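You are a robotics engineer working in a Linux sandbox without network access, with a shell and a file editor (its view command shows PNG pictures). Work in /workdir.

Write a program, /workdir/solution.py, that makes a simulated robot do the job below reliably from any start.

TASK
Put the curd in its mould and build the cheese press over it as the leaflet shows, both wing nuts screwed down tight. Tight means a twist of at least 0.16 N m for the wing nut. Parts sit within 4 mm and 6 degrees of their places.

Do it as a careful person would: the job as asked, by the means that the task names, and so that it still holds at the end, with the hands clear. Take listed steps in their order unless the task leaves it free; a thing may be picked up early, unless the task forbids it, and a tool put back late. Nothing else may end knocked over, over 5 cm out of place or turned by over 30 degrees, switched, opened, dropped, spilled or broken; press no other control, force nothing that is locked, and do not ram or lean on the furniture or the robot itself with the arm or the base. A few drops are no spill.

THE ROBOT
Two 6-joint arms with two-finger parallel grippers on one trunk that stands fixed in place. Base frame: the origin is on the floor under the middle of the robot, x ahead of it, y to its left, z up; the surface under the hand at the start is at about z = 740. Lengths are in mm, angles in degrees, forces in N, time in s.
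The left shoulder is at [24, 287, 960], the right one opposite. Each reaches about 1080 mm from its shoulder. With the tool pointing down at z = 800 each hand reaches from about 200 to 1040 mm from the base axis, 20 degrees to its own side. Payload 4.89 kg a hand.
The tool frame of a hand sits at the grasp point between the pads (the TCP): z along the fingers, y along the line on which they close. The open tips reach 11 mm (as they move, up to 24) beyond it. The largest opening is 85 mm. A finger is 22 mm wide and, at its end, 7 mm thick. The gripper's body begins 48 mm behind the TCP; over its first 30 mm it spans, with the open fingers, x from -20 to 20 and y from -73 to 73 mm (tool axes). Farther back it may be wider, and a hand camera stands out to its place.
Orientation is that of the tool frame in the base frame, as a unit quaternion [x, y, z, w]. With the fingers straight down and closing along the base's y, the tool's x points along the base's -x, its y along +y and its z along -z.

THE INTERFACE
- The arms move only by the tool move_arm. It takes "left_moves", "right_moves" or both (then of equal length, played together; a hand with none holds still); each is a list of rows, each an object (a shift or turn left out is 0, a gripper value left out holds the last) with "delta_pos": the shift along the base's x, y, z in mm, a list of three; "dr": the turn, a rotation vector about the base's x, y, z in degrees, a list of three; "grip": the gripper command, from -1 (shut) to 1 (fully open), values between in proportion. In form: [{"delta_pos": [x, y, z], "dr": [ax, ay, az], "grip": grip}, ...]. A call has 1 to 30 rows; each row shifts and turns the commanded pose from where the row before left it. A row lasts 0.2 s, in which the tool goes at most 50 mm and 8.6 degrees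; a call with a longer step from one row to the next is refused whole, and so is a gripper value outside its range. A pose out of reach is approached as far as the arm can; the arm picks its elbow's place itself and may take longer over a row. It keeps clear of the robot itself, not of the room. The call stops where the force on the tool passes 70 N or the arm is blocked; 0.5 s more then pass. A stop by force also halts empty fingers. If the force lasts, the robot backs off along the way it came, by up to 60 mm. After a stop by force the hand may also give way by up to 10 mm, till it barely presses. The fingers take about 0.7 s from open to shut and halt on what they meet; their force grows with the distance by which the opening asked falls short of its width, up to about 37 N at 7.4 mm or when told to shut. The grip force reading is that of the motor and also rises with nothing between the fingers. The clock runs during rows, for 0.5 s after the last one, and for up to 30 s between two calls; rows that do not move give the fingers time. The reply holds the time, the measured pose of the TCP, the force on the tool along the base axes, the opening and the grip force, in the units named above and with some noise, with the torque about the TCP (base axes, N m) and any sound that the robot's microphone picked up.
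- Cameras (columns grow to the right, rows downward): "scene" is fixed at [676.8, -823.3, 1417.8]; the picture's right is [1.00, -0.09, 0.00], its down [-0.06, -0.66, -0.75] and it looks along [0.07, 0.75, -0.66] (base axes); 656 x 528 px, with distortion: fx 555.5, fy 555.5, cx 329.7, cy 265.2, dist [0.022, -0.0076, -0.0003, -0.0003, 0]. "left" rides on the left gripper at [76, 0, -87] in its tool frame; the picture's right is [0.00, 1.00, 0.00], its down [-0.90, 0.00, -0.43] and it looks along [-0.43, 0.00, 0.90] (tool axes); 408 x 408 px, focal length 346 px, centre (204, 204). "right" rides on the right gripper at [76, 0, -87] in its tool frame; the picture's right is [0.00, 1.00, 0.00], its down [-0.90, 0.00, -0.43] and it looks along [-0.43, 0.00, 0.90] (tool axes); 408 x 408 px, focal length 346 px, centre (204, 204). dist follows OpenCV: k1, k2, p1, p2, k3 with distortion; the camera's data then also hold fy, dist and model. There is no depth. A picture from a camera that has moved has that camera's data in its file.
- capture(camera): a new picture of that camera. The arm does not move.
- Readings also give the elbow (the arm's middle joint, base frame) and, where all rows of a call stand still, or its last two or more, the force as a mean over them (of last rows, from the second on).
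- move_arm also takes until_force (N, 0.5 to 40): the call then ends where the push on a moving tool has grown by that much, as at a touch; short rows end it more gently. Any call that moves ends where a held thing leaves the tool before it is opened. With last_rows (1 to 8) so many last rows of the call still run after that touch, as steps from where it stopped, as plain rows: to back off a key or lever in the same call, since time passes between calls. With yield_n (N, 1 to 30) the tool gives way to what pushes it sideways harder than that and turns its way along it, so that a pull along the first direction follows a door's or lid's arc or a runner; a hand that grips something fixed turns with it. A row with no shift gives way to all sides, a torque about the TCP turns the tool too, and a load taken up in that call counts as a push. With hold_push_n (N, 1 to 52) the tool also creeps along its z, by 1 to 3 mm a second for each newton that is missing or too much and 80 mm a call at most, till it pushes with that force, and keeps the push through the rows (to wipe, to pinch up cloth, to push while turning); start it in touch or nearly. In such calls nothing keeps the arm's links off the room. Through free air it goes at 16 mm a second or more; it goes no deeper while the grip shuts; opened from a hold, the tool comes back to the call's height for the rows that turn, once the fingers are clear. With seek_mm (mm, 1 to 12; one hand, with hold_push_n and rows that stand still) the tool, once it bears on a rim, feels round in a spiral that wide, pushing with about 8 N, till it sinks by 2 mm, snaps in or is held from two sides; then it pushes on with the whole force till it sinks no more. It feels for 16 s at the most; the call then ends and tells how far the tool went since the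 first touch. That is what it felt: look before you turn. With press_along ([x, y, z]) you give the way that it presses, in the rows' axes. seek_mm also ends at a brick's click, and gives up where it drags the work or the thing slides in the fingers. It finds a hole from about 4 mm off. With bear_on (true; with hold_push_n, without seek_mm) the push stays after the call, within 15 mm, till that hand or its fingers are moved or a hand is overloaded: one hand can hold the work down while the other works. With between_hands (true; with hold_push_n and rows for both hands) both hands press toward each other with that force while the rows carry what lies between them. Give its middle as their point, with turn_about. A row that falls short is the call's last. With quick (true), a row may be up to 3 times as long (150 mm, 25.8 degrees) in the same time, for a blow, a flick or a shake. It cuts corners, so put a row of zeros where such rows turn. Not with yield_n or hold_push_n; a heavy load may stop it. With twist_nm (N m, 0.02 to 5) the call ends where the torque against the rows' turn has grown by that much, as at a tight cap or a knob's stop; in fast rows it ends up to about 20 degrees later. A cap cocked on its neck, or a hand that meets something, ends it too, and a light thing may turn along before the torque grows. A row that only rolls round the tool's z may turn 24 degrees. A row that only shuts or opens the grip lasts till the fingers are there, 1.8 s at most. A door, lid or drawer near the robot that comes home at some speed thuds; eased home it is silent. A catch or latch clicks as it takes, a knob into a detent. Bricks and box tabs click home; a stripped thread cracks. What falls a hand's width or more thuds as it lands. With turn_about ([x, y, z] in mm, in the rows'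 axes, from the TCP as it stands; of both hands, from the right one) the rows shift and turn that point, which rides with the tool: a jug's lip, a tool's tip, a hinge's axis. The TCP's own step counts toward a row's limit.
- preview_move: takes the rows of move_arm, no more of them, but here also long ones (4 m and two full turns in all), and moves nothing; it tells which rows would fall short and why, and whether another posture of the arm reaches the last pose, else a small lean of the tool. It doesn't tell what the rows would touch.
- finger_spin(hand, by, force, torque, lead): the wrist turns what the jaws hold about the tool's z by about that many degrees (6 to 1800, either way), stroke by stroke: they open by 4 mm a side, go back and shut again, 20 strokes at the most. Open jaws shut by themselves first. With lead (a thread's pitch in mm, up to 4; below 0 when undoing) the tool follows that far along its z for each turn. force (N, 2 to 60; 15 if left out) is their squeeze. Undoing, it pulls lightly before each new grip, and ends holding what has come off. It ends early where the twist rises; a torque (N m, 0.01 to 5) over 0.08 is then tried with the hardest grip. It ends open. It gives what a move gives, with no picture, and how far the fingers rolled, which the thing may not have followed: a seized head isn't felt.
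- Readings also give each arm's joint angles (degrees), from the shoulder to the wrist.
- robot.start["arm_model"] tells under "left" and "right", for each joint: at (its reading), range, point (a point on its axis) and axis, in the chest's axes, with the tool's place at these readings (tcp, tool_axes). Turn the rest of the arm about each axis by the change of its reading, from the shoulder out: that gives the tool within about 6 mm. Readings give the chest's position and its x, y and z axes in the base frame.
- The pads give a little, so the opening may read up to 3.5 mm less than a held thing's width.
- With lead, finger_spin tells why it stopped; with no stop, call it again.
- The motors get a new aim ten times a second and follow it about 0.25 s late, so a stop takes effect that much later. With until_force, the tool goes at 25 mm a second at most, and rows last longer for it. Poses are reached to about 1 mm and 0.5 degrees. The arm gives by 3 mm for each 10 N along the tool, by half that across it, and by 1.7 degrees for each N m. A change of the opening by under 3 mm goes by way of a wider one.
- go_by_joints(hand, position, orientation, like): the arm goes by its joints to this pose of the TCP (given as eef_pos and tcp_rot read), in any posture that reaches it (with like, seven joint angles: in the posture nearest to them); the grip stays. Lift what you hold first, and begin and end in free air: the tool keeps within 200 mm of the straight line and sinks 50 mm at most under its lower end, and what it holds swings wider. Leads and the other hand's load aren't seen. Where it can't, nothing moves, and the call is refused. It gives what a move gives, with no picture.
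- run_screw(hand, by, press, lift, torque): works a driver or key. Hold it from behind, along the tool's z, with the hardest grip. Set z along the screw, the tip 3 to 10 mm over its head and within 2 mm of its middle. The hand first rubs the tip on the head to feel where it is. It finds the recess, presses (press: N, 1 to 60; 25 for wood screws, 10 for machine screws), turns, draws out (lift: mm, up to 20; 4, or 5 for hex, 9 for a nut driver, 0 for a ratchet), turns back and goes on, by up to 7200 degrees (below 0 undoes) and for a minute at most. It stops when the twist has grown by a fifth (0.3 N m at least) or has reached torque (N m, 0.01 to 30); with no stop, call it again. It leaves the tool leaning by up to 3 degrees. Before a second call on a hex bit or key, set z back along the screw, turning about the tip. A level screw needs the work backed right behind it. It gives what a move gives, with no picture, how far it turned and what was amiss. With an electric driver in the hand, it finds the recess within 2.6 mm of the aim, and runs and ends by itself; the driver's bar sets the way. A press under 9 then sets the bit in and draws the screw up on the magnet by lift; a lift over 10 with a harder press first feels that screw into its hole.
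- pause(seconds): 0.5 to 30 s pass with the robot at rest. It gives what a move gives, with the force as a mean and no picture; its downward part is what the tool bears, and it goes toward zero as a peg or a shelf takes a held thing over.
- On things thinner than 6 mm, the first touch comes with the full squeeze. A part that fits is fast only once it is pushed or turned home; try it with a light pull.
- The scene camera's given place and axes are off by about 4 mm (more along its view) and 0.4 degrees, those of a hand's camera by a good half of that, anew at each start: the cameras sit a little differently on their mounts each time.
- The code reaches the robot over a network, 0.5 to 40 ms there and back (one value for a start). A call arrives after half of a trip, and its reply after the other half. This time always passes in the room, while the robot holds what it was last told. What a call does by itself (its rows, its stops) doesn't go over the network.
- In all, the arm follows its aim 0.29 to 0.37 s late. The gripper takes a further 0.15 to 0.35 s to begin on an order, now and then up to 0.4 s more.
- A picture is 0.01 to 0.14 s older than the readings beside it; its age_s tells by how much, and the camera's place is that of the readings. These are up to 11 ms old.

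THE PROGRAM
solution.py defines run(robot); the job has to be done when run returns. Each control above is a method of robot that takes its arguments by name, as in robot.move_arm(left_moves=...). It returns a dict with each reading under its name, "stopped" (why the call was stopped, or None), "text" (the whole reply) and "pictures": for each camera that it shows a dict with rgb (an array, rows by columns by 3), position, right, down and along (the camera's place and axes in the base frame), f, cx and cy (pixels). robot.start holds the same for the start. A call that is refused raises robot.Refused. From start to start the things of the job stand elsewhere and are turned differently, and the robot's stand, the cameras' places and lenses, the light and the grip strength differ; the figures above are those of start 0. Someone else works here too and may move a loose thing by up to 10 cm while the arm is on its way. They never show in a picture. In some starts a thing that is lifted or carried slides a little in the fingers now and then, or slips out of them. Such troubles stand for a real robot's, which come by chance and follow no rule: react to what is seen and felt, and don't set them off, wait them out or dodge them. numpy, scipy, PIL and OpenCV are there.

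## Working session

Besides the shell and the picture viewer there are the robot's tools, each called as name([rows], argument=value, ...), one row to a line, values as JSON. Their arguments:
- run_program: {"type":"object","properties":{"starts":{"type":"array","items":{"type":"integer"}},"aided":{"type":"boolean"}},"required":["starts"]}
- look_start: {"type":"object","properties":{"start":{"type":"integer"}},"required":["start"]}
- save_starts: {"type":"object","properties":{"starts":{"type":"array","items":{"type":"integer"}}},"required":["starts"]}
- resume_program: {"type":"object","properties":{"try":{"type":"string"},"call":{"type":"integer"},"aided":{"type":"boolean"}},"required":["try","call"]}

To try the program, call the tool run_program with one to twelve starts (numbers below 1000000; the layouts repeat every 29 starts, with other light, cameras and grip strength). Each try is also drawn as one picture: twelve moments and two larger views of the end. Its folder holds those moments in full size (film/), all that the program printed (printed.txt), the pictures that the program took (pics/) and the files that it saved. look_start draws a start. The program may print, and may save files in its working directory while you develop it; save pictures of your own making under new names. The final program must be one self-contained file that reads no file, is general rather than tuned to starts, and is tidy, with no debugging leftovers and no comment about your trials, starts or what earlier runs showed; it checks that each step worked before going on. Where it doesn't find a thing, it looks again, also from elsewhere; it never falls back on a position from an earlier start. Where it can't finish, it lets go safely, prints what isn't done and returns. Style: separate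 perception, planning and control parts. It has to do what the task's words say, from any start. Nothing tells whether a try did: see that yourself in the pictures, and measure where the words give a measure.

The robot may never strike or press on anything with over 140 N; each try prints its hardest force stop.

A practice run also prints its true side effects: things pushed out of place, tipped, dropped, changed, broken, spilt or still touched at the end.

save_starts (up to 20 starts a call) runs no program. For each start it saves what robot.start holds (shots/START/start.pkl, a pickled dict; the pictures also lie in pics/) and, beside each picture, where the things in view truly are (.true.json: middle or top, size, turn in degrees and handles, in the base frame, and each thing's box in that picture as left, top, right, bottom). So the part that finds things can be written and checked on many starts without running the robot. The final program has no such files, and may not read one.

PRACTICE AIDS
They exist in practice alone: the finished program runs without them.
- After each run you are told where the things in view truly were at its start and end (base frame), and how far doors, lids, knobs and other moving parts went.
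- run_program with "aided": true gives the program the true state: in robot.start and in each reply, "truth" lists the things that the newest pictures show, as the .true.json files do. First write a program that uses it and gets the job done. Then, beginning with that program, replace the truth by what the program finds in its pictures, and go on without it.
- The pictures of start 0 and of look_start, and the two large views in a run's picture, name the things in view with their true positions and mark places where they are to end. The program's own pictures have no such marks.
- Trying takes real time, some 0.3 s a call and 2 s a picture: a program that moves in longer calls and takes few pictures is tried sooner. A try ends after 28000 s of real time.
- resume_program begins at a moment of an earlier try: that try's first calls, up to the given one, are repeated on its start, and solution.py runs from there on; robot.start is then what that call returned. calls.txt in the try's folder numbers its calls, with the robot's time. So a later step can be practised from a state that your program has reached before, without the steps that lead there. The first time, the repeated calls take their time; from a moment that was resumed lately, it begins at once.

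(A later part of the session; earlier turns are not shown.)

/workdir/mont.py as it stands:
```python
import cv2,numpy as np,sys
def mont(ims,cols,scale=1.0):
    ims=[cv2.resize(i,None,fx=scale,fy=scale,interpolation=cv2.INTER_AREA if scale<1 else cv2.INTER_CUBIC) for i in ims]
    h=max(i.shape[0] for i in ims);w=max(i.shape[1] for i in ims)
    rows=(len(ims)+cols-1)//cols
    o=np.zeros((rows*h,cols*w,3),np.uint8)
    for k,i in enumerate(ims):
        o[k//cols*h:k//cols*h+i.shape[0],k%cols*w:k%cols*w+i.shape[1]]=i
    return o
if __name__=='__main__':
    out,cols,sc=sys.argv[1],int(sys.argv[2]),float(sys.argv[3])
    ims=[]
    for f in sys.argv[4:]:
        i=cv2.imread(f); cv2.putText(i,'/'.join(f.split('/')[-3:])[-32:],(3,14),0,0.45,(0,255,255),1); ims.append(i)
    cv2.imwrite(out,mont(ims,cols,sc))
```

```bash
cd /workdir && cat src/d_plan.py
```

```text
# ------------------------------------------------------------------------------------------------
# Planning
# ------------------------------------------------------------------------------------------------

APPROACH = 45.0  # from how far back the hand comes straight in


class Linkage:
    """The geometry of one arm, in the posture that it starts in."""
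    UPPER, FORE, OFFSET, WRIST, TOOL, GIRTH = 425.0, 392.0, 134.0, 100.0, 242.0, 47.0
    LOW = np.array([-165, -90, 10, -60, 15, -166.0])
    HIGH = np.array([165, 108, 158, 268, 165, 166.0])

    def __init__(self, shoulder):
        self.shoulder, self.side = shoulder, np.sign(shoulder[1])

    def joints(self, T):
        """The six joint angles for a pose of the tool; the elbow is straight if it is too far."""
        x, z = T[:3, 0], T[:3, 2]
        wrist = T[:3, 3] - self.TOOL * z - self.shoulder
        reach = np.sqrt(max(wrist[:2] @ wrist[:2] - self.OFFSET ** 2, 1))
        swivel = bearing(wrist) + np.degrees(np.arctan2(self.side * self.OFFSET, reach))
        ahead, aside = heading(swivel), heading(swivel + 90)
        dip = np.arctan2(-z[2], z @ ahead)
        link = np.sin(dip) * ahead + np.cos(dip) * UP
        out, up = reach - self.WRIST * np.sin(dip), wrist[2] - self.WRIST * np.cos(dip)
        bend = (out ** 2 + up ** 2 - self.UPPER ** 2 - self.FORE ** 2) / (2 * self.UPPER * self.FORE)
        elbow = np.arccos(np.clip(bend, -1, 1))
        lift = np.arctan2(out, up) - np.arctan2(self.FORE * np.sin(elbow),
                                                self.UPPER + self.FORE * np.cos(elbow))
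        swing = np.arccos(np.clip(-self.side * (z @ aside), -1, 1))
        roll = np.arctan2(self.side * (np.cross(link, x) @ z), -link @ x)
        angles = np.degrees([lift, elbow, lift + elbow + np.pi / 2 - dip, swing, roll])
        return np.array([-self.side * swivel, *angles])

    def reaches(self, T):
        q = self.joints(T)
        return bool(np.all((q > self.LOW) & (q < self.HIGH)))

    def turn_left(self, T):
        """How far the wrist can still turn clockwise."""
        return self.side * self.joints(T)[5] + self.HIGH[5]

    def drawn_in(self, T):
        """The pose itself, or one as much nearer to the shoulder as it takes to reach it."""
        for _ in range(50):
            if self.joints(T)[2] > self.LOW[2]:
                break
            T = shifted(T, 4 * unit((self.shoulder - T[:3, 3]) * FLAT))
        return T

    def _axes(self, q):
        ahead, aside = heading(-self.side * q[0]), heading(90 - self.side * q[0])
        slopes = np.radians([q[1], q[1] + q[2], q[1] + q[2] - q[3] + 90, q[1] + q[2] - q[3] + 180])
        return -self.side * aside, np.outer(np.sin(slopes), ahead) + np.outer(np.cos(slopes), UP)

    def attitude(self, q):
        inward, (_, _, link, forward) = self._axes(q)
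        z = np.sin(np.radians(q[4])) * forward + np.cos(np.radians(q[4])) * inward
        x = spin(-self.side * z, q[5]) @ -link
        return np.stack([x, np.cross(z, x), z], axis=1)

    def spine(self, T):
        """Points along the middle of the forearm and the wrist."""
        inward, (upper, fore, link, _) = self._axes(self.joints(T))
        legs = [self.shoulder + self.UPPER * upper, self.FORE * fore, self.OFFSET * inward,
                self.WRIST * link]
        bends = np.cumsum(legs, axis=0)
        return np.concatenate([np.linspace(a, b, 12) for a, b in zip(bends, bends[1:])])


@dataclass(eq=False)
class Grip:
    """A place to pinch a part: its y is the closing line, its z the plain way in; depth is how
    far the finger tips best go past it."""
    frame: np.ndarray
    width: float
    depth: float


def grip(at, width, depth, attitude=down(0)):
    return Grip(pose(attitude, at), width, depth)


END_ON = down(0) @ spin(X, 90)

# The first grip of each kind is the one to build with; the others serve to lay it out afresh.
GRIPS = {
    PAN: [grip((0, 49, 16), 2, 8, spin(X, -23) @ down(0))],
    MOULD: [grip((0, 0, 60), 69, 18)],
    CURD: [grip((0, 0, 43), 57, 10)],
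    FOLLOWER: [grip((0, 0, 24), 14, 9), grip((0, 0, 6), 59, 6)],
    PUSHER: [grip((0, 0, 23), 46, 12)],
    BAR: [grip((-8, 0, 9), 32, 7), grip((50, 0, 9), 32, 7), grip((-50, 0, 9), 32, 7),
          grip((0, 0, 8), 16, 10, END_ON)],
    SPRING: [grip((0, 0, 18), 17.5, 10), grip((0, 0, 14), 28, 7, END_ON)],
    WASHER: [grip((0, 0, 3), 25, 4)],
    NUT: [grip((0, 0, 7), 16, 5.5), grip((0, 0, 18), 42, 8, down(90)), grip((0, 0, 9), 18, 7, END_ON)],
}


@dataclass(eq=False)
class Grasp:
    """start is the part's pose, chosen among those that look alike; hold is the tool's pose in it."""
    link: Linkage
    start: np.ndarray
    hold: np.ndarray
    width: float
    opening: float


def cheapest(options, extra_cost):
    """Of (cost, option) pairs, the one that is cheapest with its extra cost added, or None."""
    best = None
    for cost, option in sorted(options, key=lambda pair: pair[0]):
        if best and cost >= best[0]:
            break
        cost += extra_cost(option)
        if cost < (best[0] if best else np.inf):
            best = cost, option
    return best


def lowest(tool, opening):
    return (hand(round(opening)).solid.corners @ tool[2, :3]).min() + tool[2, 3]


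def gaps(bench, link, tool, opening, ignored=(), load=None, limit=12.0):
    """The air that the arm, the hand and its load leave to each obstacle, up to a limit."""
    movers = [Thing(hand(round(opening)), tool)] + ([load] if load else [])
    spine = link.spine(tool)
    found = [min(thing.distance(spine, link.GIRTH + limit) - link.GIRTH,
                 *(mover.gap(thing, limit) for mover in movers))
             for thing in bench.things if thing not in ignored]
    found += [bench.room_at(np.concatenate([mover.corners for mover in movers])).min(),
              bench.room_at(spine).min() - link.GIRTH, spine[:, 2].min() - link.GIRTH - TABLE - 15]
    return np.minimum(found, limit)


def crowding(bench, link, tool, width, opening, ignored):
    """What it costs to come in to this pose open and to close there; infinite if it can't be."""
    if not (link.reaches(tool) and link.reaches(backed(tool, APPROACH))):
        return np.inf
    least = np.inf
    for back, wide in ((0, opening), (0, width), (APPROACH / 2, opening), (APPROACH, opening)):
        least = np.minimum(least, gaps(bench, link, backed(tool, back), wide, ignored))
        if least.min() < 0.8:
            return np.inf
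    q = link.joints(tool)
    return 9 * np.sum((1 - least / 12) ** 3) + abs(q[5]) / 120 + max(0, 30 - q[2]) / 20


def holds(thing, plain):
    """The (cost, start, hold, grip) of ways to pinch a thing; plain ones are those to build with."""
    kind = thing.kind
    ends = [thing.pose] + [thing.flipped] * (kind.reversible and thing.tilt > 45)
    starts = [end @ pose(spin(UP, yaw)) for end in ends
              for yaw in range(0, 360, 15 if kind.round else 180)]
    leans = [(roll, pose(spin(Y, pitch) @ spin(X, roll)))
             for pitch in ((0,) if plain else range(0, 360, 10))
             for roll in ((0,) if plain or kind.round else (0, -9, 9, -17, 17))]
    grips = enumerate(GRIPS[kind][:1] if plain else GRIPS[kind])
    for (rank, pinch), start, (roll, lean) in product(grips, starts, leans):
        frame = start @ pinch.frame @ lean
        slant, skew, steep = frame[2, :3] * [1, 1, -1]
        if steep < 0.5 or abs(skew) > 0.42:
            continue
        touches = place(start @ pinch.frame, np.outer([1, -1], Y) * pinch.width / 2)
        tip, height = tip_reach(pinch.width), touches[:, 2].min() - TABLE - 0.6
        aside = np.sign(slant) * max(0, 11 - height / (abs(slant) + steep)) * (abs(slant) > 0.15)
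        tool = frame @ pose(position=(aside, 0, pinch.depth - tip))
        tool = backed(tool, max(0, TABLE + 0.6 - lowest(tool, pinch.width)) / steep)
        for shy in (0, 3, 6):
            within = place(inverse(backed(tool, shy)), touches)
            cover = min(tip - within[:, 2].max(), 11 - abs(aside))
            if cover > 0.6:
                cost = (np.degrees(np.arccos(min(steep, 1))) / 12 + abs(roll) / 5 + 1.5 * rank
                        + 0.7 * shy + 0.8 * max(0, 4 - cover))
                yield cost, start, inverse(start) @ backed(tool, shy), pinch


def grasps(links, options):
    """Each way to pinch a thing with each arm, the fingers opened wide or just enough."""
    for (cost, start, hold, pinch), link, spare in product(options, links, (19, 10)):
        opening = min(pinch.width + spare, WIDE_OPEN)
        reach = apart(start[:3, 3], link.shoulder)
        yield cost + 2.5 * (spare < 19) + reach / 400, Grasp(link, start, hold, pinch.width, opening)


def picking_cost(bench, thing, grasp):
    tool = grasp.start @ grasp.hold
    if lowest(tool, grasp.opening) < TABLE + 0.3 or not grasp.link.reaches(tool):
        return np.inf
    if thing.kind is not PAN and Thing(hand(round(grasp.opening)), tool).gap(thing, 3) < 1:
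        return np.inf
    return crowding(bench, grasp.link, tool, grasp.width, grasp.opening, [thing])


def seatings(bench, link, seat, target, hold, ignored):
    """The cost and the yaw with which this arm best brings a part to its seat, or None."""
    width = GRIPS[seat.kind][0].width
    options = []
    for yaw in range(0, 360, 180 if seat.kind is BAR else 10):
        tool = target @ pose(spin(UP, yaw)) @ hold
        if link.reaches(shifted(tool, UP * (seat.entry - seat.level + 25))):
            options.append((abs(link.turn_left(tool) - 315) / 10 * (seat.kind is NUT), yaw))
    return cheapest(options, lambda yaw: crowding(
        bench, link, target @ pose(spin(UP, yaw)) @ hold, width, width + 10, ignored))


def builders(bench, links, seat, target, built):
    """The arms that can bring a part to this seat, each with what that costs."""
    pinch = GRIPS[seat.kind][0]
    hold = backed(pinch.frame, tip_reach(pinch.width) - pinch.depth)
    found = {link: seatings(bench, link, seat, target, hold, built) for link in links}
    return {link: best[0] for link, best in found.items() if best}


def plan_plain_grasp(bench, able, thing):
    """The cost and the grasp with which a thing can go straight to its seat, or None."""
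    if thing.tilt > 0.5:
        return None
    options = [(cost + able[grasp.link], grasp) for cost, grasp in grasps(able, holds(thing, True))]
    return cheapest(options, lambda grasp: picking_cost(bench, thing, grasp))


def laid_out(thing, start, hold, width, opening):
    """The most upright pose on the table that the hand can give a thing with this hold."""
    for leaving in (0, 10, 20, 30, 45, 60, 75, 90, 180):
        rest = Thing(thing.kind, levelled(start, start[:3, 3], leaving))
        rest.pose = shifted(rest.pose, UP * (TABLE - rest.corners[:, 2].min()))
        tool = rest.pose @ hold
        if tool[2, 2] < -0.45 and min(lowest(tool, width), lowest(tool, opening)) > TABLE - 0.2:
            return rest
    return None


def free_places(bench, thing, links, avoided):
    """The (cost, point) of open places on the table that the arms reach with ease."""
    taken = (bench.room <= 0) | (bench.inland < 25)
    for other in [other for other in bench.things if other is not thing] + list(avoided):
        taken |= footprint(other.corners, taken.shape, AREA[0, 0])
    space = CELL * ndimage.distance_transform_edt(~taken) - thing.kind.solid.half[:2].min()
    cost = np.maximum(0, 75 - space) / 8 + apart(AREA, thing.middle) / 120
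    for link in links:
        far = apart(AREA, link.shoulder)
        cost += np.maximum(0, np.abs(far - 640) - 170) / 25 + np.maximum(0, far - 885) / 3
    cost[space < 14] = np.inf
    for _ in range(10):
        cell = np.unravel_index(np.argmin(cost), cost.shape)
        if np.isfinite(cost[cell]):
            yield cost[cell], AREA[cell]
            cost[apart(AREA, AREA[cell]) < 40] = np.inf


def plan_rest(bench, thing, grasp, builder, avoided=()):
    """A pose on open table to which the grasp can bring the thing, handy for the builder, or None."""
    rest = laid_out(thing, grasp.start, grasp.hold, grasp.width, grasp.opening)
    if rest is None:
        return None
    options = []
    for cost, point in free_places(bench, thing, {grasp.link, builder}, avoided):
        over = pose(down(0), point + UP * 28)
        cost += 15 * (gaps(bench, builder, over, 30, [thing]).min() < 1)
        moved = shifted(rest.pose, (point - rest.middle) * FLAT)
        options += [(cost + abs(yaw) / 150, turned(moved, spin(UP, yaw), point))
                    for yaw in range(-180, 180, 20)]

    def extra_cost(goal):
        there = Thing(thing.kind, goal)
        if not grasp.link.reaches(goal @ grasp.hold) or bench.at(bench.inland, there.corners).min() < 12:
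            return np.inf
        air = min(there.gap(other, 30) for other in bench.things + list(avoided) if other is not thing)
        if min(air, bench.room_at(there.corners).min()) < 12:
            return np.inf
        return (30 - air) / 6 + crowding(bench, grasp.link, goal @ grasp.hold, grasp.width,
                                         grasp.opening, [thing])

    best = cheapest(options, extra_cost)


def plan_laying_out(bench, links, thing, builder, avoided=()):
    """A grasp and a goal that leave the thing in the open and as upright as can be, or None."""
    options = []
    for cost, start, hold, pinch in holds(thing, False):
        rest = laid_out(thing, start, hold, pinch.width, min(pinch.width + 19, WIDE_OPEN))
        if rest:
            lean = angle((rest.pose @ hold)[:3, 2], -UP)
            options.append((cost + lean / 25 + rest.tilt / 7 + 14 * (rest.tilt > 25), start, hold, pinch))
    options = [(cost + 2 * (grasp.link is not builder), grasp) for cost, grasp in grasps(links, options)]
    for _ in range(6):
        best = cheapest(options, lambda grasp: picking_cost(bench, thing, grasp))
        if best is None:
            return None
        grasp = best[1]
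        goal = plan_rest(bench, thing, grasp, builder, avoided)
        if goal is not None:
            return grasp, goal
        options = [(cost, other) for cost, other in options if other.link is not grasp.link
                   or angle(other.hold[:3, 2], grasp.hold[:3, 2]) > 5]
    return None


def plan_views(bench, link, thing):
    """Up to three poses of the tool from which its camera sees the thing from well-spread sides."""
    options = []
    for yaw, lean, further in product(range(0, 360, 20), (0, 15, 30), (0, 60, 140)):
        attitude = down(yaw) @ spin(Y, -lean)
        sight = attitude @ MOUNT[:3, 2]
        eye = thing.middle - sight * (150 + thing.kind.solid.radius + further)
        tool = pose(attitude, eye - attitude @ MOUNT[:3, 3])
        if link.reaches(tool) and lowest(tool, WIDE_OPEN) > thing.corners[:, 2].max() + 25:
            options.append((lean / 8 + further / 30 + abs(link.joints(tool)[5]) / 60, tool))

    def extra_cost(tool):
        eye = (tool @ MOUNT)[:3, 3]
        top = thing.middle + UP * thing.kind.solid.half[2]
        hidden = any(other.kind.solid.hides(place(inverse(other.pose), [top]),
                                            place(inverse(other.pose), eye))[0]
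                     for other in bench.things if other is not thing)
        if gaps(bench, link, tool, WIDE_OPEN, limit=20).min() < 20:
            return np.inf
        return 8 * hidden

    chosen = []
    for _ in range(3):
        sights = [(tool @ MOUNT)[:3, 2] for tool in chosen]
        nearness = [max([0] + [40 - angle((tool @ MOUNT)[:3, 2], sight) for sight in sights])
                    for _, tool in options]
        best = cheapest([(cost + near / 3, tool) for (cost, tool), near in zip(options, nearness)
                         if near < 30], extra_cost)
        chosen += [best[1]] if best else []
    return sorted(chosen, key=lambda tool: link.joints(tool)[5])


def plan_route(bench, link, start, goal, opening, floor, load=None):
    """Poses that lead straight up, across no higher than the way demands, and down to the goal."""
    first, last = link.joints(start), link.joints(goal)
    turn = max(np.abs(last - first)[4:].max() - 30, np.linalg.norm(turn_between(start[:3, :3], goal[:3, :3])))
    count = int(max(apart(start[:3, 3], goal[:3, 3]) / 24, turn / 8)) + 1
    line = [pose(link.attitude(q), at * FLAT) for q, at in
            zip(np.linspace(first, last, count + 1), np.linspace(start[:3, 3], goal[:3, 3], count + 1))]

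    def is_clear(tool):
        carried = load and Thing(load.kind, tool @ inverse(start) @ load.pose)
        if min(lowest(tool, opening), carried.corners[:, 2].min() if load else np.inf) < floor:
            return False
        return gaps(bench, link, tool, opening, [load], carried, 22).min() >= 22

    heights = []
    for T in line:
        height = max(min(start[2, 3], goal[2, 3]), heights[-1] - 30 if heights else start[2, 3])
        while height < TABLE + 380 and not is_clear(link.drawn_in(shifted(T, UP * height))):
            height += 10
        heights.append(height)
    heights[-1] = max(heights[-1], goal[2, 3])
    steps = np.abs(np.subtract.outer(np.arange(count + 1), np.arange(count + 1)))
    heights = np.max(heights - 30 * np.maximum(steps - 1, 0), axis=1)
    return [link.drawn_in(shifted(T, UP * height)) for T, height in zip(line, heights)] + [goal]


def plan_drag(bench, links, base, loose):
    """The least shift of the base that brings both rods within reach, and the parts in its way."""
    tops = place(base.pose, block((-ROD_X, 0, ROD_X), (0,), (ROD_TOP + 75,)))
    shifts = [length * heading(way) for length in range(10, 160, 10) for way in range(0, 360, 15)]
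    options = [(np.linalg.norm(shift), shift) for shift in [np.zeros(3)] + shifts
               if all(any(link.reaches(pose(down(0), top + shift)) for link in links) for top in tops)]

    def in_the_way(shift):
        sweep = [Thing(BASE, shifted(base.pose, share * shift)) for share in (0.3, 0.65, 1)]
        return [thing for thing in bench.things if thing is not base and shift.any()
                and min(thing.gap(ghost, 20) for ghost in sweep) < min(20, thing.gap(base, 20) - 1)]

    def extra_cost(shift):
        there = Thing(BASE, shifted(base.pose, shift))
        fixed = [thing.gap(there, 20) for thing in in_the_way(shift) if thing not in loose]
        if shift.any() and min(fixed + [bench.at(bench.inland, there.corners).min()]) < 10:
            return np.inf
        return 30 * len(in_the_way(shift))

    best = cheapest(options, extra_cost)
    return best and (best[1], in_the_way(best[1]))
```

```bash
cd /workdir && cat dev.py src/devarm.py src/t1.py
```

```text
import glob,json,pickle,time,sys
for _f in sorted(glob.glob('/workdir/src/[a-f]_*.py')): exec(compile(open(_f).read(),_f,'exec'))
from mont import mont
np.set_printoptions(precision=2,suppress=True,linewidth=200)
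NM={'press base':BASE,'peg board':BOARD,'curd saucer':SAUCER,'whey pan':PAN,'cheese mould':MOULD,'wrapped curd':CURD,'follower disc':FOLLOWER,'blue pusher':PUSHER,'press bar':BAR,'press spring':SPRING,'thick washer':WASHER,'wing nut':NUT}
def mount_of(f,p):
    import re,os
    lay=int(re.search(r'start(\d+)',f).group(1));n=os.path.basename(f)
    h='left' if n[:3] in('svL',) or n[:4]=='call' or n[:3] in('pan','mou','cur','fol','pus') else 'right'
    if not os.path.exists(f'/workdir/shots/{lay}/start.pkl'): return MOUNT
    d=pickle.load(open(f'/workdir/shots/{lay}/start.pkl','rb'));q=d['pictures'][h]
    return inverse(pose(Rotation.from_quat(d[h+'_tcp_rot']).as_matrix(),d[h+'_eef_pos']))@pose(Rotation.from_matrix(np.stack([q['right'],q['down'],q['along']],1)).as_matrix(),q['position'])
def oldview(f,cam,w=85):
    p=pickle.load(open(f,'rb'))[0];C=pose(np.stack([p['right'],p['down'],p['along']],1),p['position'])
    v=View(p,cam,pose(Rotation.from_matrix(C[:3,:3]).as_matrix(),C[:3,3])@inverse(MOUNT),w);v.name=f;return v
def tthing(t):
    k=NM[t['name']];c=np.array(t['centre'],float);z=t['foot_top_z'][0]
    return Thing(k,pose(spin(UP,t['yaw']),[c[0],c[1],z if not t['tilt'] else c[2]-k.solid.middle[2]]))
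def dataset(d):
    cl,cr=Camera(),Camera()
    sv=[oldview(f'{d}/sv{h}{k}.pkl',c) for h,c in(('L',cl),('R',cr)) for k in range(4)]
    cl.learn_colour(sv[:4]);cr.learn_colour(sv[4:])
    cal=[oldview(f'{d}/cal{h}{k}.pkl',c) for h,c in(('l',cl),('r',cr)) for k in range(3)]
    tr=[t for t in json.load(open(d+'/truth.json')) if t['name'] in NM]
    return cl,cr,sv,cal,tr
def draw(v,things,others=(),s=2,box=None,mask=True):
    im=(255*(v.rgb[:,:,::-1]/255)**(1/1.4)).astype(np.uint8);im=cv2.resize(im,None,fx=s,fy=s,interpolation=cv2.INTER_CUBIC)
    if mask:
        cs,_=cv2.findContours(cv2.resize(v.clear,None,fx=s,fy=s).astype(np.uint8),cv2.RETR_LIST,cv2.CHAIN_APPROX_NONE);cv2.drawContours(im,cs,-1,(255,128,0),1)
    for t in things:
        sh,o=visible_edges(t,v,others)
        for (x,y),oo in zip((v.project(place(t.pose,t.kind.solid.points[sh]))+0.5)*s-0.5,o): cv2.circle(im,(int(round(x)),int(round(y))),1 if s>2 else 0,(0,255,255) if oo else (255,0,255),-1)
    if box is not None:
        c=(v.project(box[0])+0.5)*s;im=cv2.getRectSubPix(im,(int(box[1]*s),int(box[1]*s)),(float(round(c[0])),float(round(c[1]))))
    return im
DS=sorted(glob.glob('/workdir/runs/01[12]_start*'))
RESTING=np.array([20,20,.01,.01,.01,10]);
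def newview(f,cam,mode='tcp'):
    p,r=pickle.load(open(f,'rb'));n=f.split('/')[-1];h='left' if n[2]=='L' or n[:4]=='call' else 'right'
    T=pose(Rotation.from_quat(r[h+'_tcp_rot']).as_matrix(),r[h+'_eef_pos']);C=pose(Rotation.from_matrix(np.stack([p['right'],p['down'],p['along']],1)).as_matrix(),p['position'])
    if mode=='given':T=C@inverse(MOUNT)
    if mode=='mix':T=pose((C@inverse(MOUNT))[:3,:3],T[:3,3])
    N=T@MOUNT;p=dict(p,right=N[:3,0],down=N[:3,1],along=N[:3,2],position=N[:3,3])
    v=View(p,cam,T,85);v.name=f;return v

def dataset2(d):
    cl,cr=Camera(),Camera()
    sv=[newview(f'{d}/sv{h}{k}.pkl',c) for h,c in(('L',cl),('R',cr)) for k in range(4)]
    cl.learn_colour(sv[:4]);cr.learn_colour(sv[4:])
    cal=[newview(f'{d}/cal{h}{k}.pkl',c) for h,c in(('l',cl),('r',cr)) for k in range(3)]
    tr=[t for t in json.load(open(d+'/truth.json')) if t['name'] in NM]
    return cl,cr,sv,cal,tr
DS2=sorted(glob.glob('/workdir/runs/015_start*'))
LOOSE=np.array([5,5,5,10,10,10.])
import cv2,pickle,json
LOG=open('log.txt','w')
def log(*a): print(*a,file=LOG,flush=True)
class Arm:
    def __init__(s,robot,h):
        s.robot,s.h=robot,h;s.read(robot.start);s.aim=s.T.copy()
        s.link=Linkage([60,420 if h=='left' else -420,960])
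    def read(s,r):
        h=s.h;s.r=r
        s.T=pose(Rotation.from_quat(r[h+'_tcp_rot']).as_matrix(),r[h+'_eef_pos']);s.p=s.T[:3,3]
        s.F=np.array(r[h+'_wrist_force']);s.M=np.array(r[h+'_moment']);s.w=r[h+'_opening'];s.stopped=r['stopped']
    def show(s,t): log(f"{t:12s} t={s.r['clock']} p={s.p} aim={(s.aim[:3,3]-s.p).round(1)} F={s.F} M={s.M} w={s.w} gf={s.r[s.h+'_grasp_force']} {s.stopped or ''} {s.r.get('sound','')}")
    def rows(s,rows,**k):
        r=s.robot.move_arm(**{s.h+'_moves':rows},**k);s.read(r)
        if r['stopped'] or 'hold_push_n' in k or 'yield_n' in k: s.aim=s.T.copy()
        else:
            for w in rows: s.aim=pose(Rotation.from_rotvec(w.get('dr',[0,0,0]),degrees=True).as_matrix()@s.aim[:3,:3],s.aim[:3,3]+w.get('delta_pos',[0,0,0]))
        return r
    def go(s,T,step=40,w=None,**k):
        q0,q1=s.link.solve(s.aim),s.link.solve(T)
        n=max(1,int(np.ceil(np.linalg.norm(T[:3,3]-s.aim[:3,3])/step)))
        while True:
            Rs=[s.aim[:3,:3]]+[s.link.attitude(q0+(q1-q0)*i/n) for i in range(1,n)]+[T[:3,:3]]
            dr=[Rotation.from_matrix(b@a.T).as_rotvec(degrees=True) for a,b in zip(Rs,Rs[1:])]
            if np.linalg.norm(dr,axis=1).max()<8.4:break
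            n+=1
        rows=[dict(delta_pos=list((T[:3,3]-s.aim[:3,3])/n),dr=list(d)) for d in dr]
        if w is not None: rows[0]['grip']=w/42.5-1
        for i in range(0,n,30):
            r=s.rows(rows[i:i+30],**k)
            if r['stopped']:break
        return r
    def fine(s,T,**k):
        s.go(T,**k)
        for i in range(4):
            e=T[:3,3]-s.p
            if np.abs(e).max()<0.35:break
            s.rows([dict(delta_pos=list(e*0.7))])
    def by(s,d,**k): return s.go(shifted(s.aim,d),**k)
    def grip(s,w): return s.rows([dict(grip=w/42.5-1)])
    def cap(s,name,c=None):
        c=c or s.h;r=s.robot.capture(camera=c);p=r['pictures'][c]
        cv2.imwrite(name+'.png',p['rgb'][:,:,::-1]); pickle.dump((p,{k:v for k,v in r.items() if k!='pictures'}),open(name+'.pkl','wb'));return r
def run(robot):
    L,R=Arm(robot,'left'),Arm(robot,'right')
    B=np.array([736.,-60,774]);ya=39;u=heading(ya);rods=[B+77*u,B-77*u]
    def at(p,z): return np.array([p[0],p[1],z])
    NM=dict(pan='whey pan',mou='cheese mould',cur='wrapped curd',fol='follower disc',pus='blue pusher',bar='press bar',spr='press spring',was='thick washer',nut='wing nut')
    def tru(a,name,near):
        r=a.cap(name+'_t');c=[t for t in r['truth'] if t['name']==NM[name[:3]]]
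        if not c: r=a.cap(name+'_t','scene');c=[t for t in r['truth'] if t['name']==NM[name[:3]]]
        if not c: return near
        t=min(c,key=lambda t:np.linalg.norm(np.array(t['centre'])-near));log('   truth',name,t['centre'],t['yaw'],t['tilt'],t['foot_top_z']);return np.array(t['centre'])
    def pick(a,name,T,wo,high=1030):
        a.go(pose(a.aim[:3,:3],at(a.p,max(high,a.p[2]))));a.go(pose(T[:3,:3],at(T[:3,3],high)),w=wo)
        a.go(shifted(T,[0,0,70]))
        if name=='curd':
            tru(a,name,T[:3,3]);a.rows([{}]*8);c=tru(a,name,T[:3,3]);T=pose(T[:3,:3],at(c,T[2,3]));a.go(shifted(T,[0,0,70]))
        a.fine(shifted(T,[0,0,3]),step=10);a.go(T,step=8,until_force=6);a.show(name+' down');a.grip(0);a.show(name+' grip')
        a.by([0,0,30],step=10);a.show('lift');a.go(pose(T[:3,:3],at(T[:3,3],high+50)))
    def put(a,name,T,wo,over=15,extra=4,high=1080,f=4):
        a.go(pose(T[:3,:3],at(T[:3,3],high)));a.fine(shifted(T,[0,0,over]));a.show(name+' over')
        a.go(shifted(T,[0,0,-extra]),step=2,until_force=f);a.show(name+' put');log('  target',T[:3,3]);a.grip(wo);a.show('open');a.by([0,0,40],step=10);tru(a,name,B);a.go(pose(T[:3,:3],at(T[:3,3],high)))
    R.go(pose(down(0),[550,-480,1080]))
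    # pan: pinch the wall on the +y side
    def pan(c,z0,yaw):
        Rm=down(yaw);y=Rm[:,1];Rm=spin(np.cross(UP,y),23)@Rm
        return pose(Rm,at(c,z0+21)+y*51+Rm[:,2]*(13-24))
    pick(L,'pan',pan([632,144],740,0),20)
    put(L,'pan',pan(B,774.5,ya),14)
    pick(L,'mould',pose(down(0),[509,142,814-25+16.5]),85)
    put(L,'mould',pose(down(ya-45),at(B,778+74-25+16.5)),78,over=30)
    B=tru(L,'mould',B)
    pick(L,'curd',pose(down(0),[843,292,794-16+20]),75)
    put(L,'curd',pose(down(ya-45),at(B,852+2+20)),66,over=45,extra=0)
    B=tru(L,'mould',B)
    pick(L,'foll',pose(down(0),[635,372,751+4+24]),34)
    put(L,'foll',pose(down(ya-45),at(B,836+12+4+24)),22,over=25,extra=10)
    B=tru(L,'foll',B)
    pick(L,'push',pose(down(0),[751,273,776-18+22]),66)
    put(L,'push',pose(down(ya-45),at(B,884.5-18+22)),56,over=28,extra=10)
    L.go(pose(down(0),[500,450,1080]))
    B=np.array([736.,-60,776])
    def thread(a,name,T,wo,depth,over=5):
        a.go(pose(T[:3,:3],at(T[:3,3],1080)));a.fine(shifted(T,[0,0,over]));a.show(name+' over')
        a.go(shifted(T,[0,0,-4]),step=1,until_force=4);a.show(name+' touch')
        if a.stopped:
            r=a.rows([{}]*3,hold_push_n=8,seek_mm=3);a.show(name+' seek')
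        a.go(pose(a.aim[:3,:3],at(a.aim[:3,3],T[2,3]-depth)),step=4,until_force=8);a.show(name+' slid');a.grip(wo);a.by([0,0,90],step=15);tru(a,name,T[:3,3])
    pick(R,'bar1',pose(down(100-180),[752,-361,743+23.4]),50)
    thread(R,'bar1',pose(down(ya),at(B,959+3+23.4)),44,70)
    for k,c in enumerate([[563,-93],[699,-209]]):
        pick(R,f'spr{k}',pose(down(-90 if k else 0),at(c,753+24)),36)
        thread(R,f'spr{k}',pose(down(ya-90),at(rods[k],959+13+24)),28,54)
    pick(R,'bar2',pose(down(101-180),[852,-300,743+23.4]),50)
    thread(R,'bar2',pose(down(ya),at(B,959+3+23.4)),44,26)
    for k,c in enumerate([[583,-307],[635,-306]]):
        pick(R,f'was{k}',pose(down(0),at(c,757+24)),38)
        thread(R,f'was{k}',pose(down(ya-90),at(rods[k],959-1+24)),33,9)

    def turn(a,deg,dz=0,n=9,**k):
        r=a.rows([dict(dr=[0,0,-deg/n],delta_pos=[0,0,-dz/n])]*n,**k);a.show(f'turn{deg}');return r
    pick(R,'nut0',pose(down(-75),[548,-153,741.5+24]),34);R.cap('nut0_held')
    T=pose(down(110),at(rods[0],959+1.5+24))
    R.go(shifted(T,[0,0,60]));R.cap('nut0_a');R.fine(shifted(T,[0,0,4]));R.cap('nut0_b');R.go(shifted(T,[0,0,-5]),step=1,until_force=3);R.show('touch');R.cap('nut0_c')
    for i in range(3):
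        turn(R,90,n=6,hold_push_n=4);tru(R,'nut0',T[:3,3])
    z=R.p[2];R.rows([dict(delta_pos=[0,0,0.7])]*4,until_force=3);R.show('pull');R.go(pose(R.aim[:3,:3],at(R.p,z)))
    for i in range(14):
        R.grip(50);turn(R,-180);R.grip(0);R.show('grip')
        r=turn(R,180,1,twist_nm=0.25)
        if i%3==0 or r['stopped']: tru(R,'nut0',T[:3,3])
        if r['stopped']: log(r['text'][-600:]);break
    R.grip(50);R.by([0,0,60]);R.cap('nut0_d')
    pick(R,'nut1',pose(down(37),[647,-457,741.5+24]),34)
    T=pose(down(110),at(rods[1],959+1.5+24))
    R.go(shifted(T,[0,0,60]));R.fine(shifted(T,[0,0,4]));R.go(shifted(T,[0,0,-5]),step=1,until_force=3);R.show('touch');tru(R,'nut1',T[:3,3])
    for i in range(2):
        r=robot.finger_spin(hand='right',by=720,force=20,torque=0.25,lead=2);R.read(r);R.aim=R.T.copy();R.show('spin');log([l for l in r['text'].split('\n') if not l.startswith(('left','right','chest'))]);tru(R,'nut1',T[:3,3])
    R.grip(50);R.by([0,0,60]);R.cap('nut1_d')
```

```bash
cd /workdir && cat src/kin.py src/t4.py src/t5.py && cat tmp/bench.py && cat truth.py && ls runs | tr '\n' ' ' | cut -c1-2500
```

```text
import numpy as np
from scipy.spatial.transform import Rotation

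UP = np.array([0.0, 0.0, 1.0])


def unit(v):
    v = np.asarray(v, float)
    return v / np.linalg.norm(v, axis=-1, keepdims=True)


def spin(axis, degrees):
    return Rotation.from_rotvec(unit(axis) * degrees, degrees=True).as_matrix()


def heading(degrees):
    return np.array([np.cos(np.radians(degrees)), np.sin(np.radians(degrees)), 0.0])


def wrap(degrees, period=360.0):
    return (degrees + period / 2) % period - period / 2


def pose(R=None, p=(0, 0, 0)):
    T = np.eye(4)
    if R is not None:
        T[:3, :3] = R
    T[:3, 3] = p
    return T


def shifted(T, by):
    return pose(T[:3, :3], T[:3, 3] + by)


def place(T, points):
    return np.asarray(points, float) @ T[:3, :3].T + T[:3, 3]


def inverse(T):
    return pose(T[:3, :3].T, -T[:3, :3].T @ T[:3, 3])


def down(yaw):
    return spin(UP, yaw) @ np.diag([-1.0, 1.0, -1.0])


def tip_reach(opening):
    return -32.8 + np.sqrt(57.0 ** 2 - (opening / 2 - 5.8) ** 2)


class Linkage:
    UPPER, FORE, OFFSET, WRIST, TOOL = 425.0, 392.0, 134.0, 100.0, 242.0
    LOW = np.array([-165, -90, 10, -60, 15, -170.0])
    HIGH = np.array([165, 108, 158, 268, 165, 170.0])

    def __init__(self, shoulder):
        self.shoulder = np.asarray(shoulder, float)
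        self.side = np.sign(self.shoulder[1])

    def solve(self, T):
        x, z = T[:3, 0], T[:3, 2]
        w = T[:3, 3] - self.TOOL * z - self.shoulder
        reach = w[0] ** 2 + w[1] ** 2 - self.OFFSET ** 2
        if reach <= 0:
            return None
        reach = np.sqrt(reach)
        phi = np.arctan2(w[1], w[0]) + np.arctan2(self.side * self.OFFSET, reach)
        u, n = np.array([np.cos(phi), np.sin(phi), 0]), np.array([-np.sin(phi), np.cos(phi), 0])
        theta = np.arctan2(-z[2], z @ u)
        link = np.sin(theta) * u + np.cos(theta) * UP
        a, h = reach - self.WRIST * np.sin(theta), w[2] - self.WRIST * np.cos(theta)
        c = (a * a + h * h - self.UPPER ** 2 - self.FORE ** 2) / (2 * self.UPPER * self.FORE)
        if abs(c) > 1:
            return None
        elbow = np.arccos(c)
        lift = np.arctan2(a, h) - np.arctan2(self.FORE * np.sin(elbow), self.UPPER + self.FORE * c)
        roll = np.arctan2(self.side * (np.cross(link, x) @ z), -link @ x)
        return np.degrees([-self.side * phi, lift, elbow, lift + elbow + np.pi / 2 - theta,
                           np.arccos(np.clip(-self.side * (z @ n), -1, 1)), roll])

    def reaches(self, T):
        q = self.solve(T)
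        return q is not None and bool(np.all((q > self.LOW) & (q < self.HIGH)))

    def attitude(self, q):
        u, n = heading(-self.side * q[0]), heading(90 - self.side * q[0])
        theta, swing = np.radians(q[1] + q[2] - q[3] + 90), np.radians(q[4])
        link = np.sin(theta) * u + np.cos(theta) * UP
        z = np.sin(swing) * (np.cos(theta) * u - np.sin(theta) * UP) - self.side * np.cos(swing) * n
        x = spin(-self.side * z, q[5]) @ -link
        return np.stack([x, np.cross(z, x), z], 1)
def run(robot):
    L,R=Arm(robot,'left'),Arm(robot,'right');tr={}
    def at(p,z): return np.array([p[0],p[1],z])
    for t in robot.start['truth']: tr[(t['name'],tuple(t['centre']))]=t
    B=[t for t in tr.values() if t['name']=='press base'][0];Bc=np.array(B['centre'])
    def tru(a,name,near,tag):
        r=a.cap(tag);c=[t for t in r['truth'] if t['name']==name]
        if not c: r=a.cap(tag+'s','scene');c=[t for t in r['truth'] if t['name']==name]
        if not c: log('   none');return None
        t=min(c,key=lambda t:np.linalg.norm(np.array(t['centre'])-near))
        log(f"   {tag:10s} t={a.r['clock']} w={a.w} rel={((np.array(t['centre'])-a.p)@a.T[:3,:3]).round(1)} c={t['centre']} yaw={t['yaw']} tilt={t['tilt']} {a.r.get('sound','')}");return t
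    R.go(pose(down(0),[550,-480,1080]));L.go(pose(down(0),[550,450,1080]))
    spec={'wrapped curd':(798,75),'cheese mould':(805.5,85),'blue pusher':(780,66),'follower disc':(779,34),'press bar':(766.4,50),'press spring':(777,36),'thick washer':(781,38),'wing nut':(765.5,34)}
    n=0
    for name,(z,wo) in spec.items():
        a=L if name in list(spec)[:4] else R
        for t in tr.values():
            if t['name']!=name or t['tilt'] or (t['foot_top_z'][0]>741 and name!='thick washer'):continue
            c=np.array(t['centre']);yaw=0
            if name in('press bar','wing nut'): yaw=wrap(t['yaw']+(0 if name=='press bar' else 0),180)
            if np.linalg.norm(c[:2]-Bc[:2])<200 or not a.link.reaches(pose(down(yaw),at(c,1040))) or c[0]>900: continue
            if any(o is not t and o['name'] in spec and np.linalg.norm(np.array(o['centre'])-c)[()]<45 for o in tr.values()):continue
            n+=1;tag=name[-4:].strip()+str(n);log(name)
            T=pose(down(yaw),at(c,z))
            a.go(pose(T[:3,:3],at(c,1040)),w=wo,step=48);a.go(shifted(T,[0,0,70]),step=48);a.rows([{}]*8)
            t2=tru(a,name,c,tag+'p')
            if t2 is None or np.linalg.norm(np.array(t2['centre'])-c)>3: log('MOVED');a.go(pose(T[:3,:3],at(c,1040)));continue
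            a.fine(shifted(T,[0,0,8]),step=10);a.go(T,step=8,until_force=6);a.grip(0);tru(a,name,c,tag+'a')
            a.by([0,0,30],step=10);tru(a,name,c,tag+'b');a.go(pose(T[:3,:3],at(c,1040)));tru(a,name,c,tag+'c')
            d=unit((a.link.shoulder-c)*[1,1,0])*150
            a.by(d);tru(a,name,c,tag+'d');a.by(-d);a.rows([{}]*10);tru(a,name,c,tag+'e')
            a.go(shifted(T,[0,0,25]));tru(a,name,c,tag+'f');a.go(shifted(T,[0,0,3]),step=5,until_force=5);a.grip(wo);a.go(pose(T[:3,:3],at(c,1040)))
            break
        if name=='follower disc':L.go(pose(down(0),[550,450,1080]))
def run(robot):
    L,R=Arm(robot,'left'),Arm(robot,'right');tr={}
    def cap(a,n,wait=True):
        r0=robot.pause(seconds=0.6) if wait else a.r
        r=robot.capture(camera=a.h);p=r['pictures'][a.h];cv2.imwrite(n+'.png',p['rgb'][:,:,::-1])
        pickle.dump((p,{k:v for k,v in r0.items() if k!='pictures'}),open(n+'.pkl','wb'))
        for t in r['truth']: tr[(t['name'],tuple(t['centre']))]=t
    for t in robot.start['truth']: tr[(t['name'],tuple(t['centre']))]=t
    def both(TL,TR):
        n=int(np.ceil(max(np.linalg.norm(T[:3,3]-a.aim[:3,3]) for a,T in((L,TL),(R,TR)))/48))
        rows=[[dict(delta_pos=list((T[:3,3]-a.aim[:3,3])/n))]*n for a,T in((L,TL),(R,TR))]
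        r=robot.move_arm(left_moves=rows[0],right_moves=rows[1])
        for a,T in((L,TL),(R,TR)):a.read(r);a.aim=T
    for k,(x,yl,yr) in enumerate([(545,170,-400),(790,170,-400),(790,460,-130),(545,460,-130)]):
        both(pose(down(0),[x,yl,1070]),pose(down(0),[x,yr,1070]))
        if k==1:cap(L,'early',False)
        cap(L,f'svL{k}');cap(R,f'svR{k}')
    B=np.array([t for t in tr.values() if t['name']=='press base'][0]['centre'])
    def calib(a):
        for k,(yaw,z,back) in enumerate([(0,1000,30),(-110,1040,50),(110,1000,20)]):
            yaw=yaw-a.link.side*20;Rm=down(yaw);p=np.array([B[0],B[1],z])+Rm[:,0]*back
            while not a.link.reaches(pose(Rm,p)): p=p+10*unit((a.link.shoulder-p)*[1,1,0])
            a.go(pose(Rm,p),step=48);cap(a,f'cal{a.h[0]}{k}')
    R.go(pose(down(0),[500,-450,1070]),step=48);calib(L);L.go(pose(down(0),[500,450,1070]),step=48);calib(R)
    json.dump(list(tr.values()),open('truth.json','w'))
exec(open('dev.py').read())
sel=sys.argv[2:];ims=[]
W={BASE:1,BOARD:1,SAUCER:1,PAN:1,MOULD:1,CURD:1,FOLLOWER:1,PUSHER:1,BAR:2,WASHER:2}
for d in DS2+DS:
    if sel and not any(d.endswith('start'+x) for x in sel): continue
    cl,cr,sv,cal,tr=(dataset2 if d in DS2 else dataset)(d)
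    find_pads(sv[0]);find_pads(sv[4]);t0=time.time();out=[]
    b=Bench(sv);b.enter_standing(W,sv);q0={t:t.quality for t in b.things}
    fit(b.things,sv+cal,RESTING,b.things,spans=(5,4,3,3,2,2),cameras=[cl,cr]);b.enter_fixtures(sv)
    for k,n in W.items():
        T=[np.array(t['centre']) for t in tr if NM[t['name']] is k];f=b.all_of(k)
        e=[min(apart(t.middle,u) for u in T) if T else -1 for t in f]
        out.append(('!!' if len(f)<n or max(e)>3 else '')+k.name[:3]+' '+'/'.join('%.2f'%q0[t] for t in f)+(' e=%s'%np.round(e) if e and max(e)>3 else ''))
    for k in(SPRING,NUT):
        T=[np.array(t['centre']) for t in tr if NM[t['name']] is k]
        out.append(k.name[:3]+' '+''.join('+' if min(apart(g.middle,u) for u in T)<22 else '-' for g in b.guesses(k,sv)[:4]))
    print(d[-3:],'%.0fs'%(time.time()-t0),' '.join(out),flush=True)
    im=np.dstack([(b.room<=0)*255,(b.inland>0)*90+b.bare*60,np.zeros(b.bare.shape)]).astype(np.uint8)
    for t in b.things: im[footprint(place(t.pose,t.kind.solid.pieces[0]),b.bare.shape,AREA[0,0]),2]=255
    ims.append(im)
cv2.imwrite(sys.argv[1],mont(ims,4,0.7))
import json
def truth(s):
    t={}
    for c in ['scene','left','right']:
        for th in json.load(open(f'shots/{s}/pics/000_{c}.true.json'))['things']:
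            t[(th['name'],tuple(th['centre']))]=th
    return [t[k] for k in sorted(t)]
002_start1 004_start0 005_start0 006_start0 007_start0 008_start24 009_start24 010_start24 011_start11 011_start16 011_start17 011_start19 011_start21 011_start3 012_start30 012_start33 012_start35 012_start37 012_start38 012_start39 012_start42 012_start43 012_start47 012_start49 012_start56 012_start58 013_start24 014_start1 014_start10 014_start12 014_start13 014_start14 014_start2 014_start4 014_start5 014_start6 014_start7 014_start8 014_start9 015_start0 015_start17 015_start24 015_start3 
```

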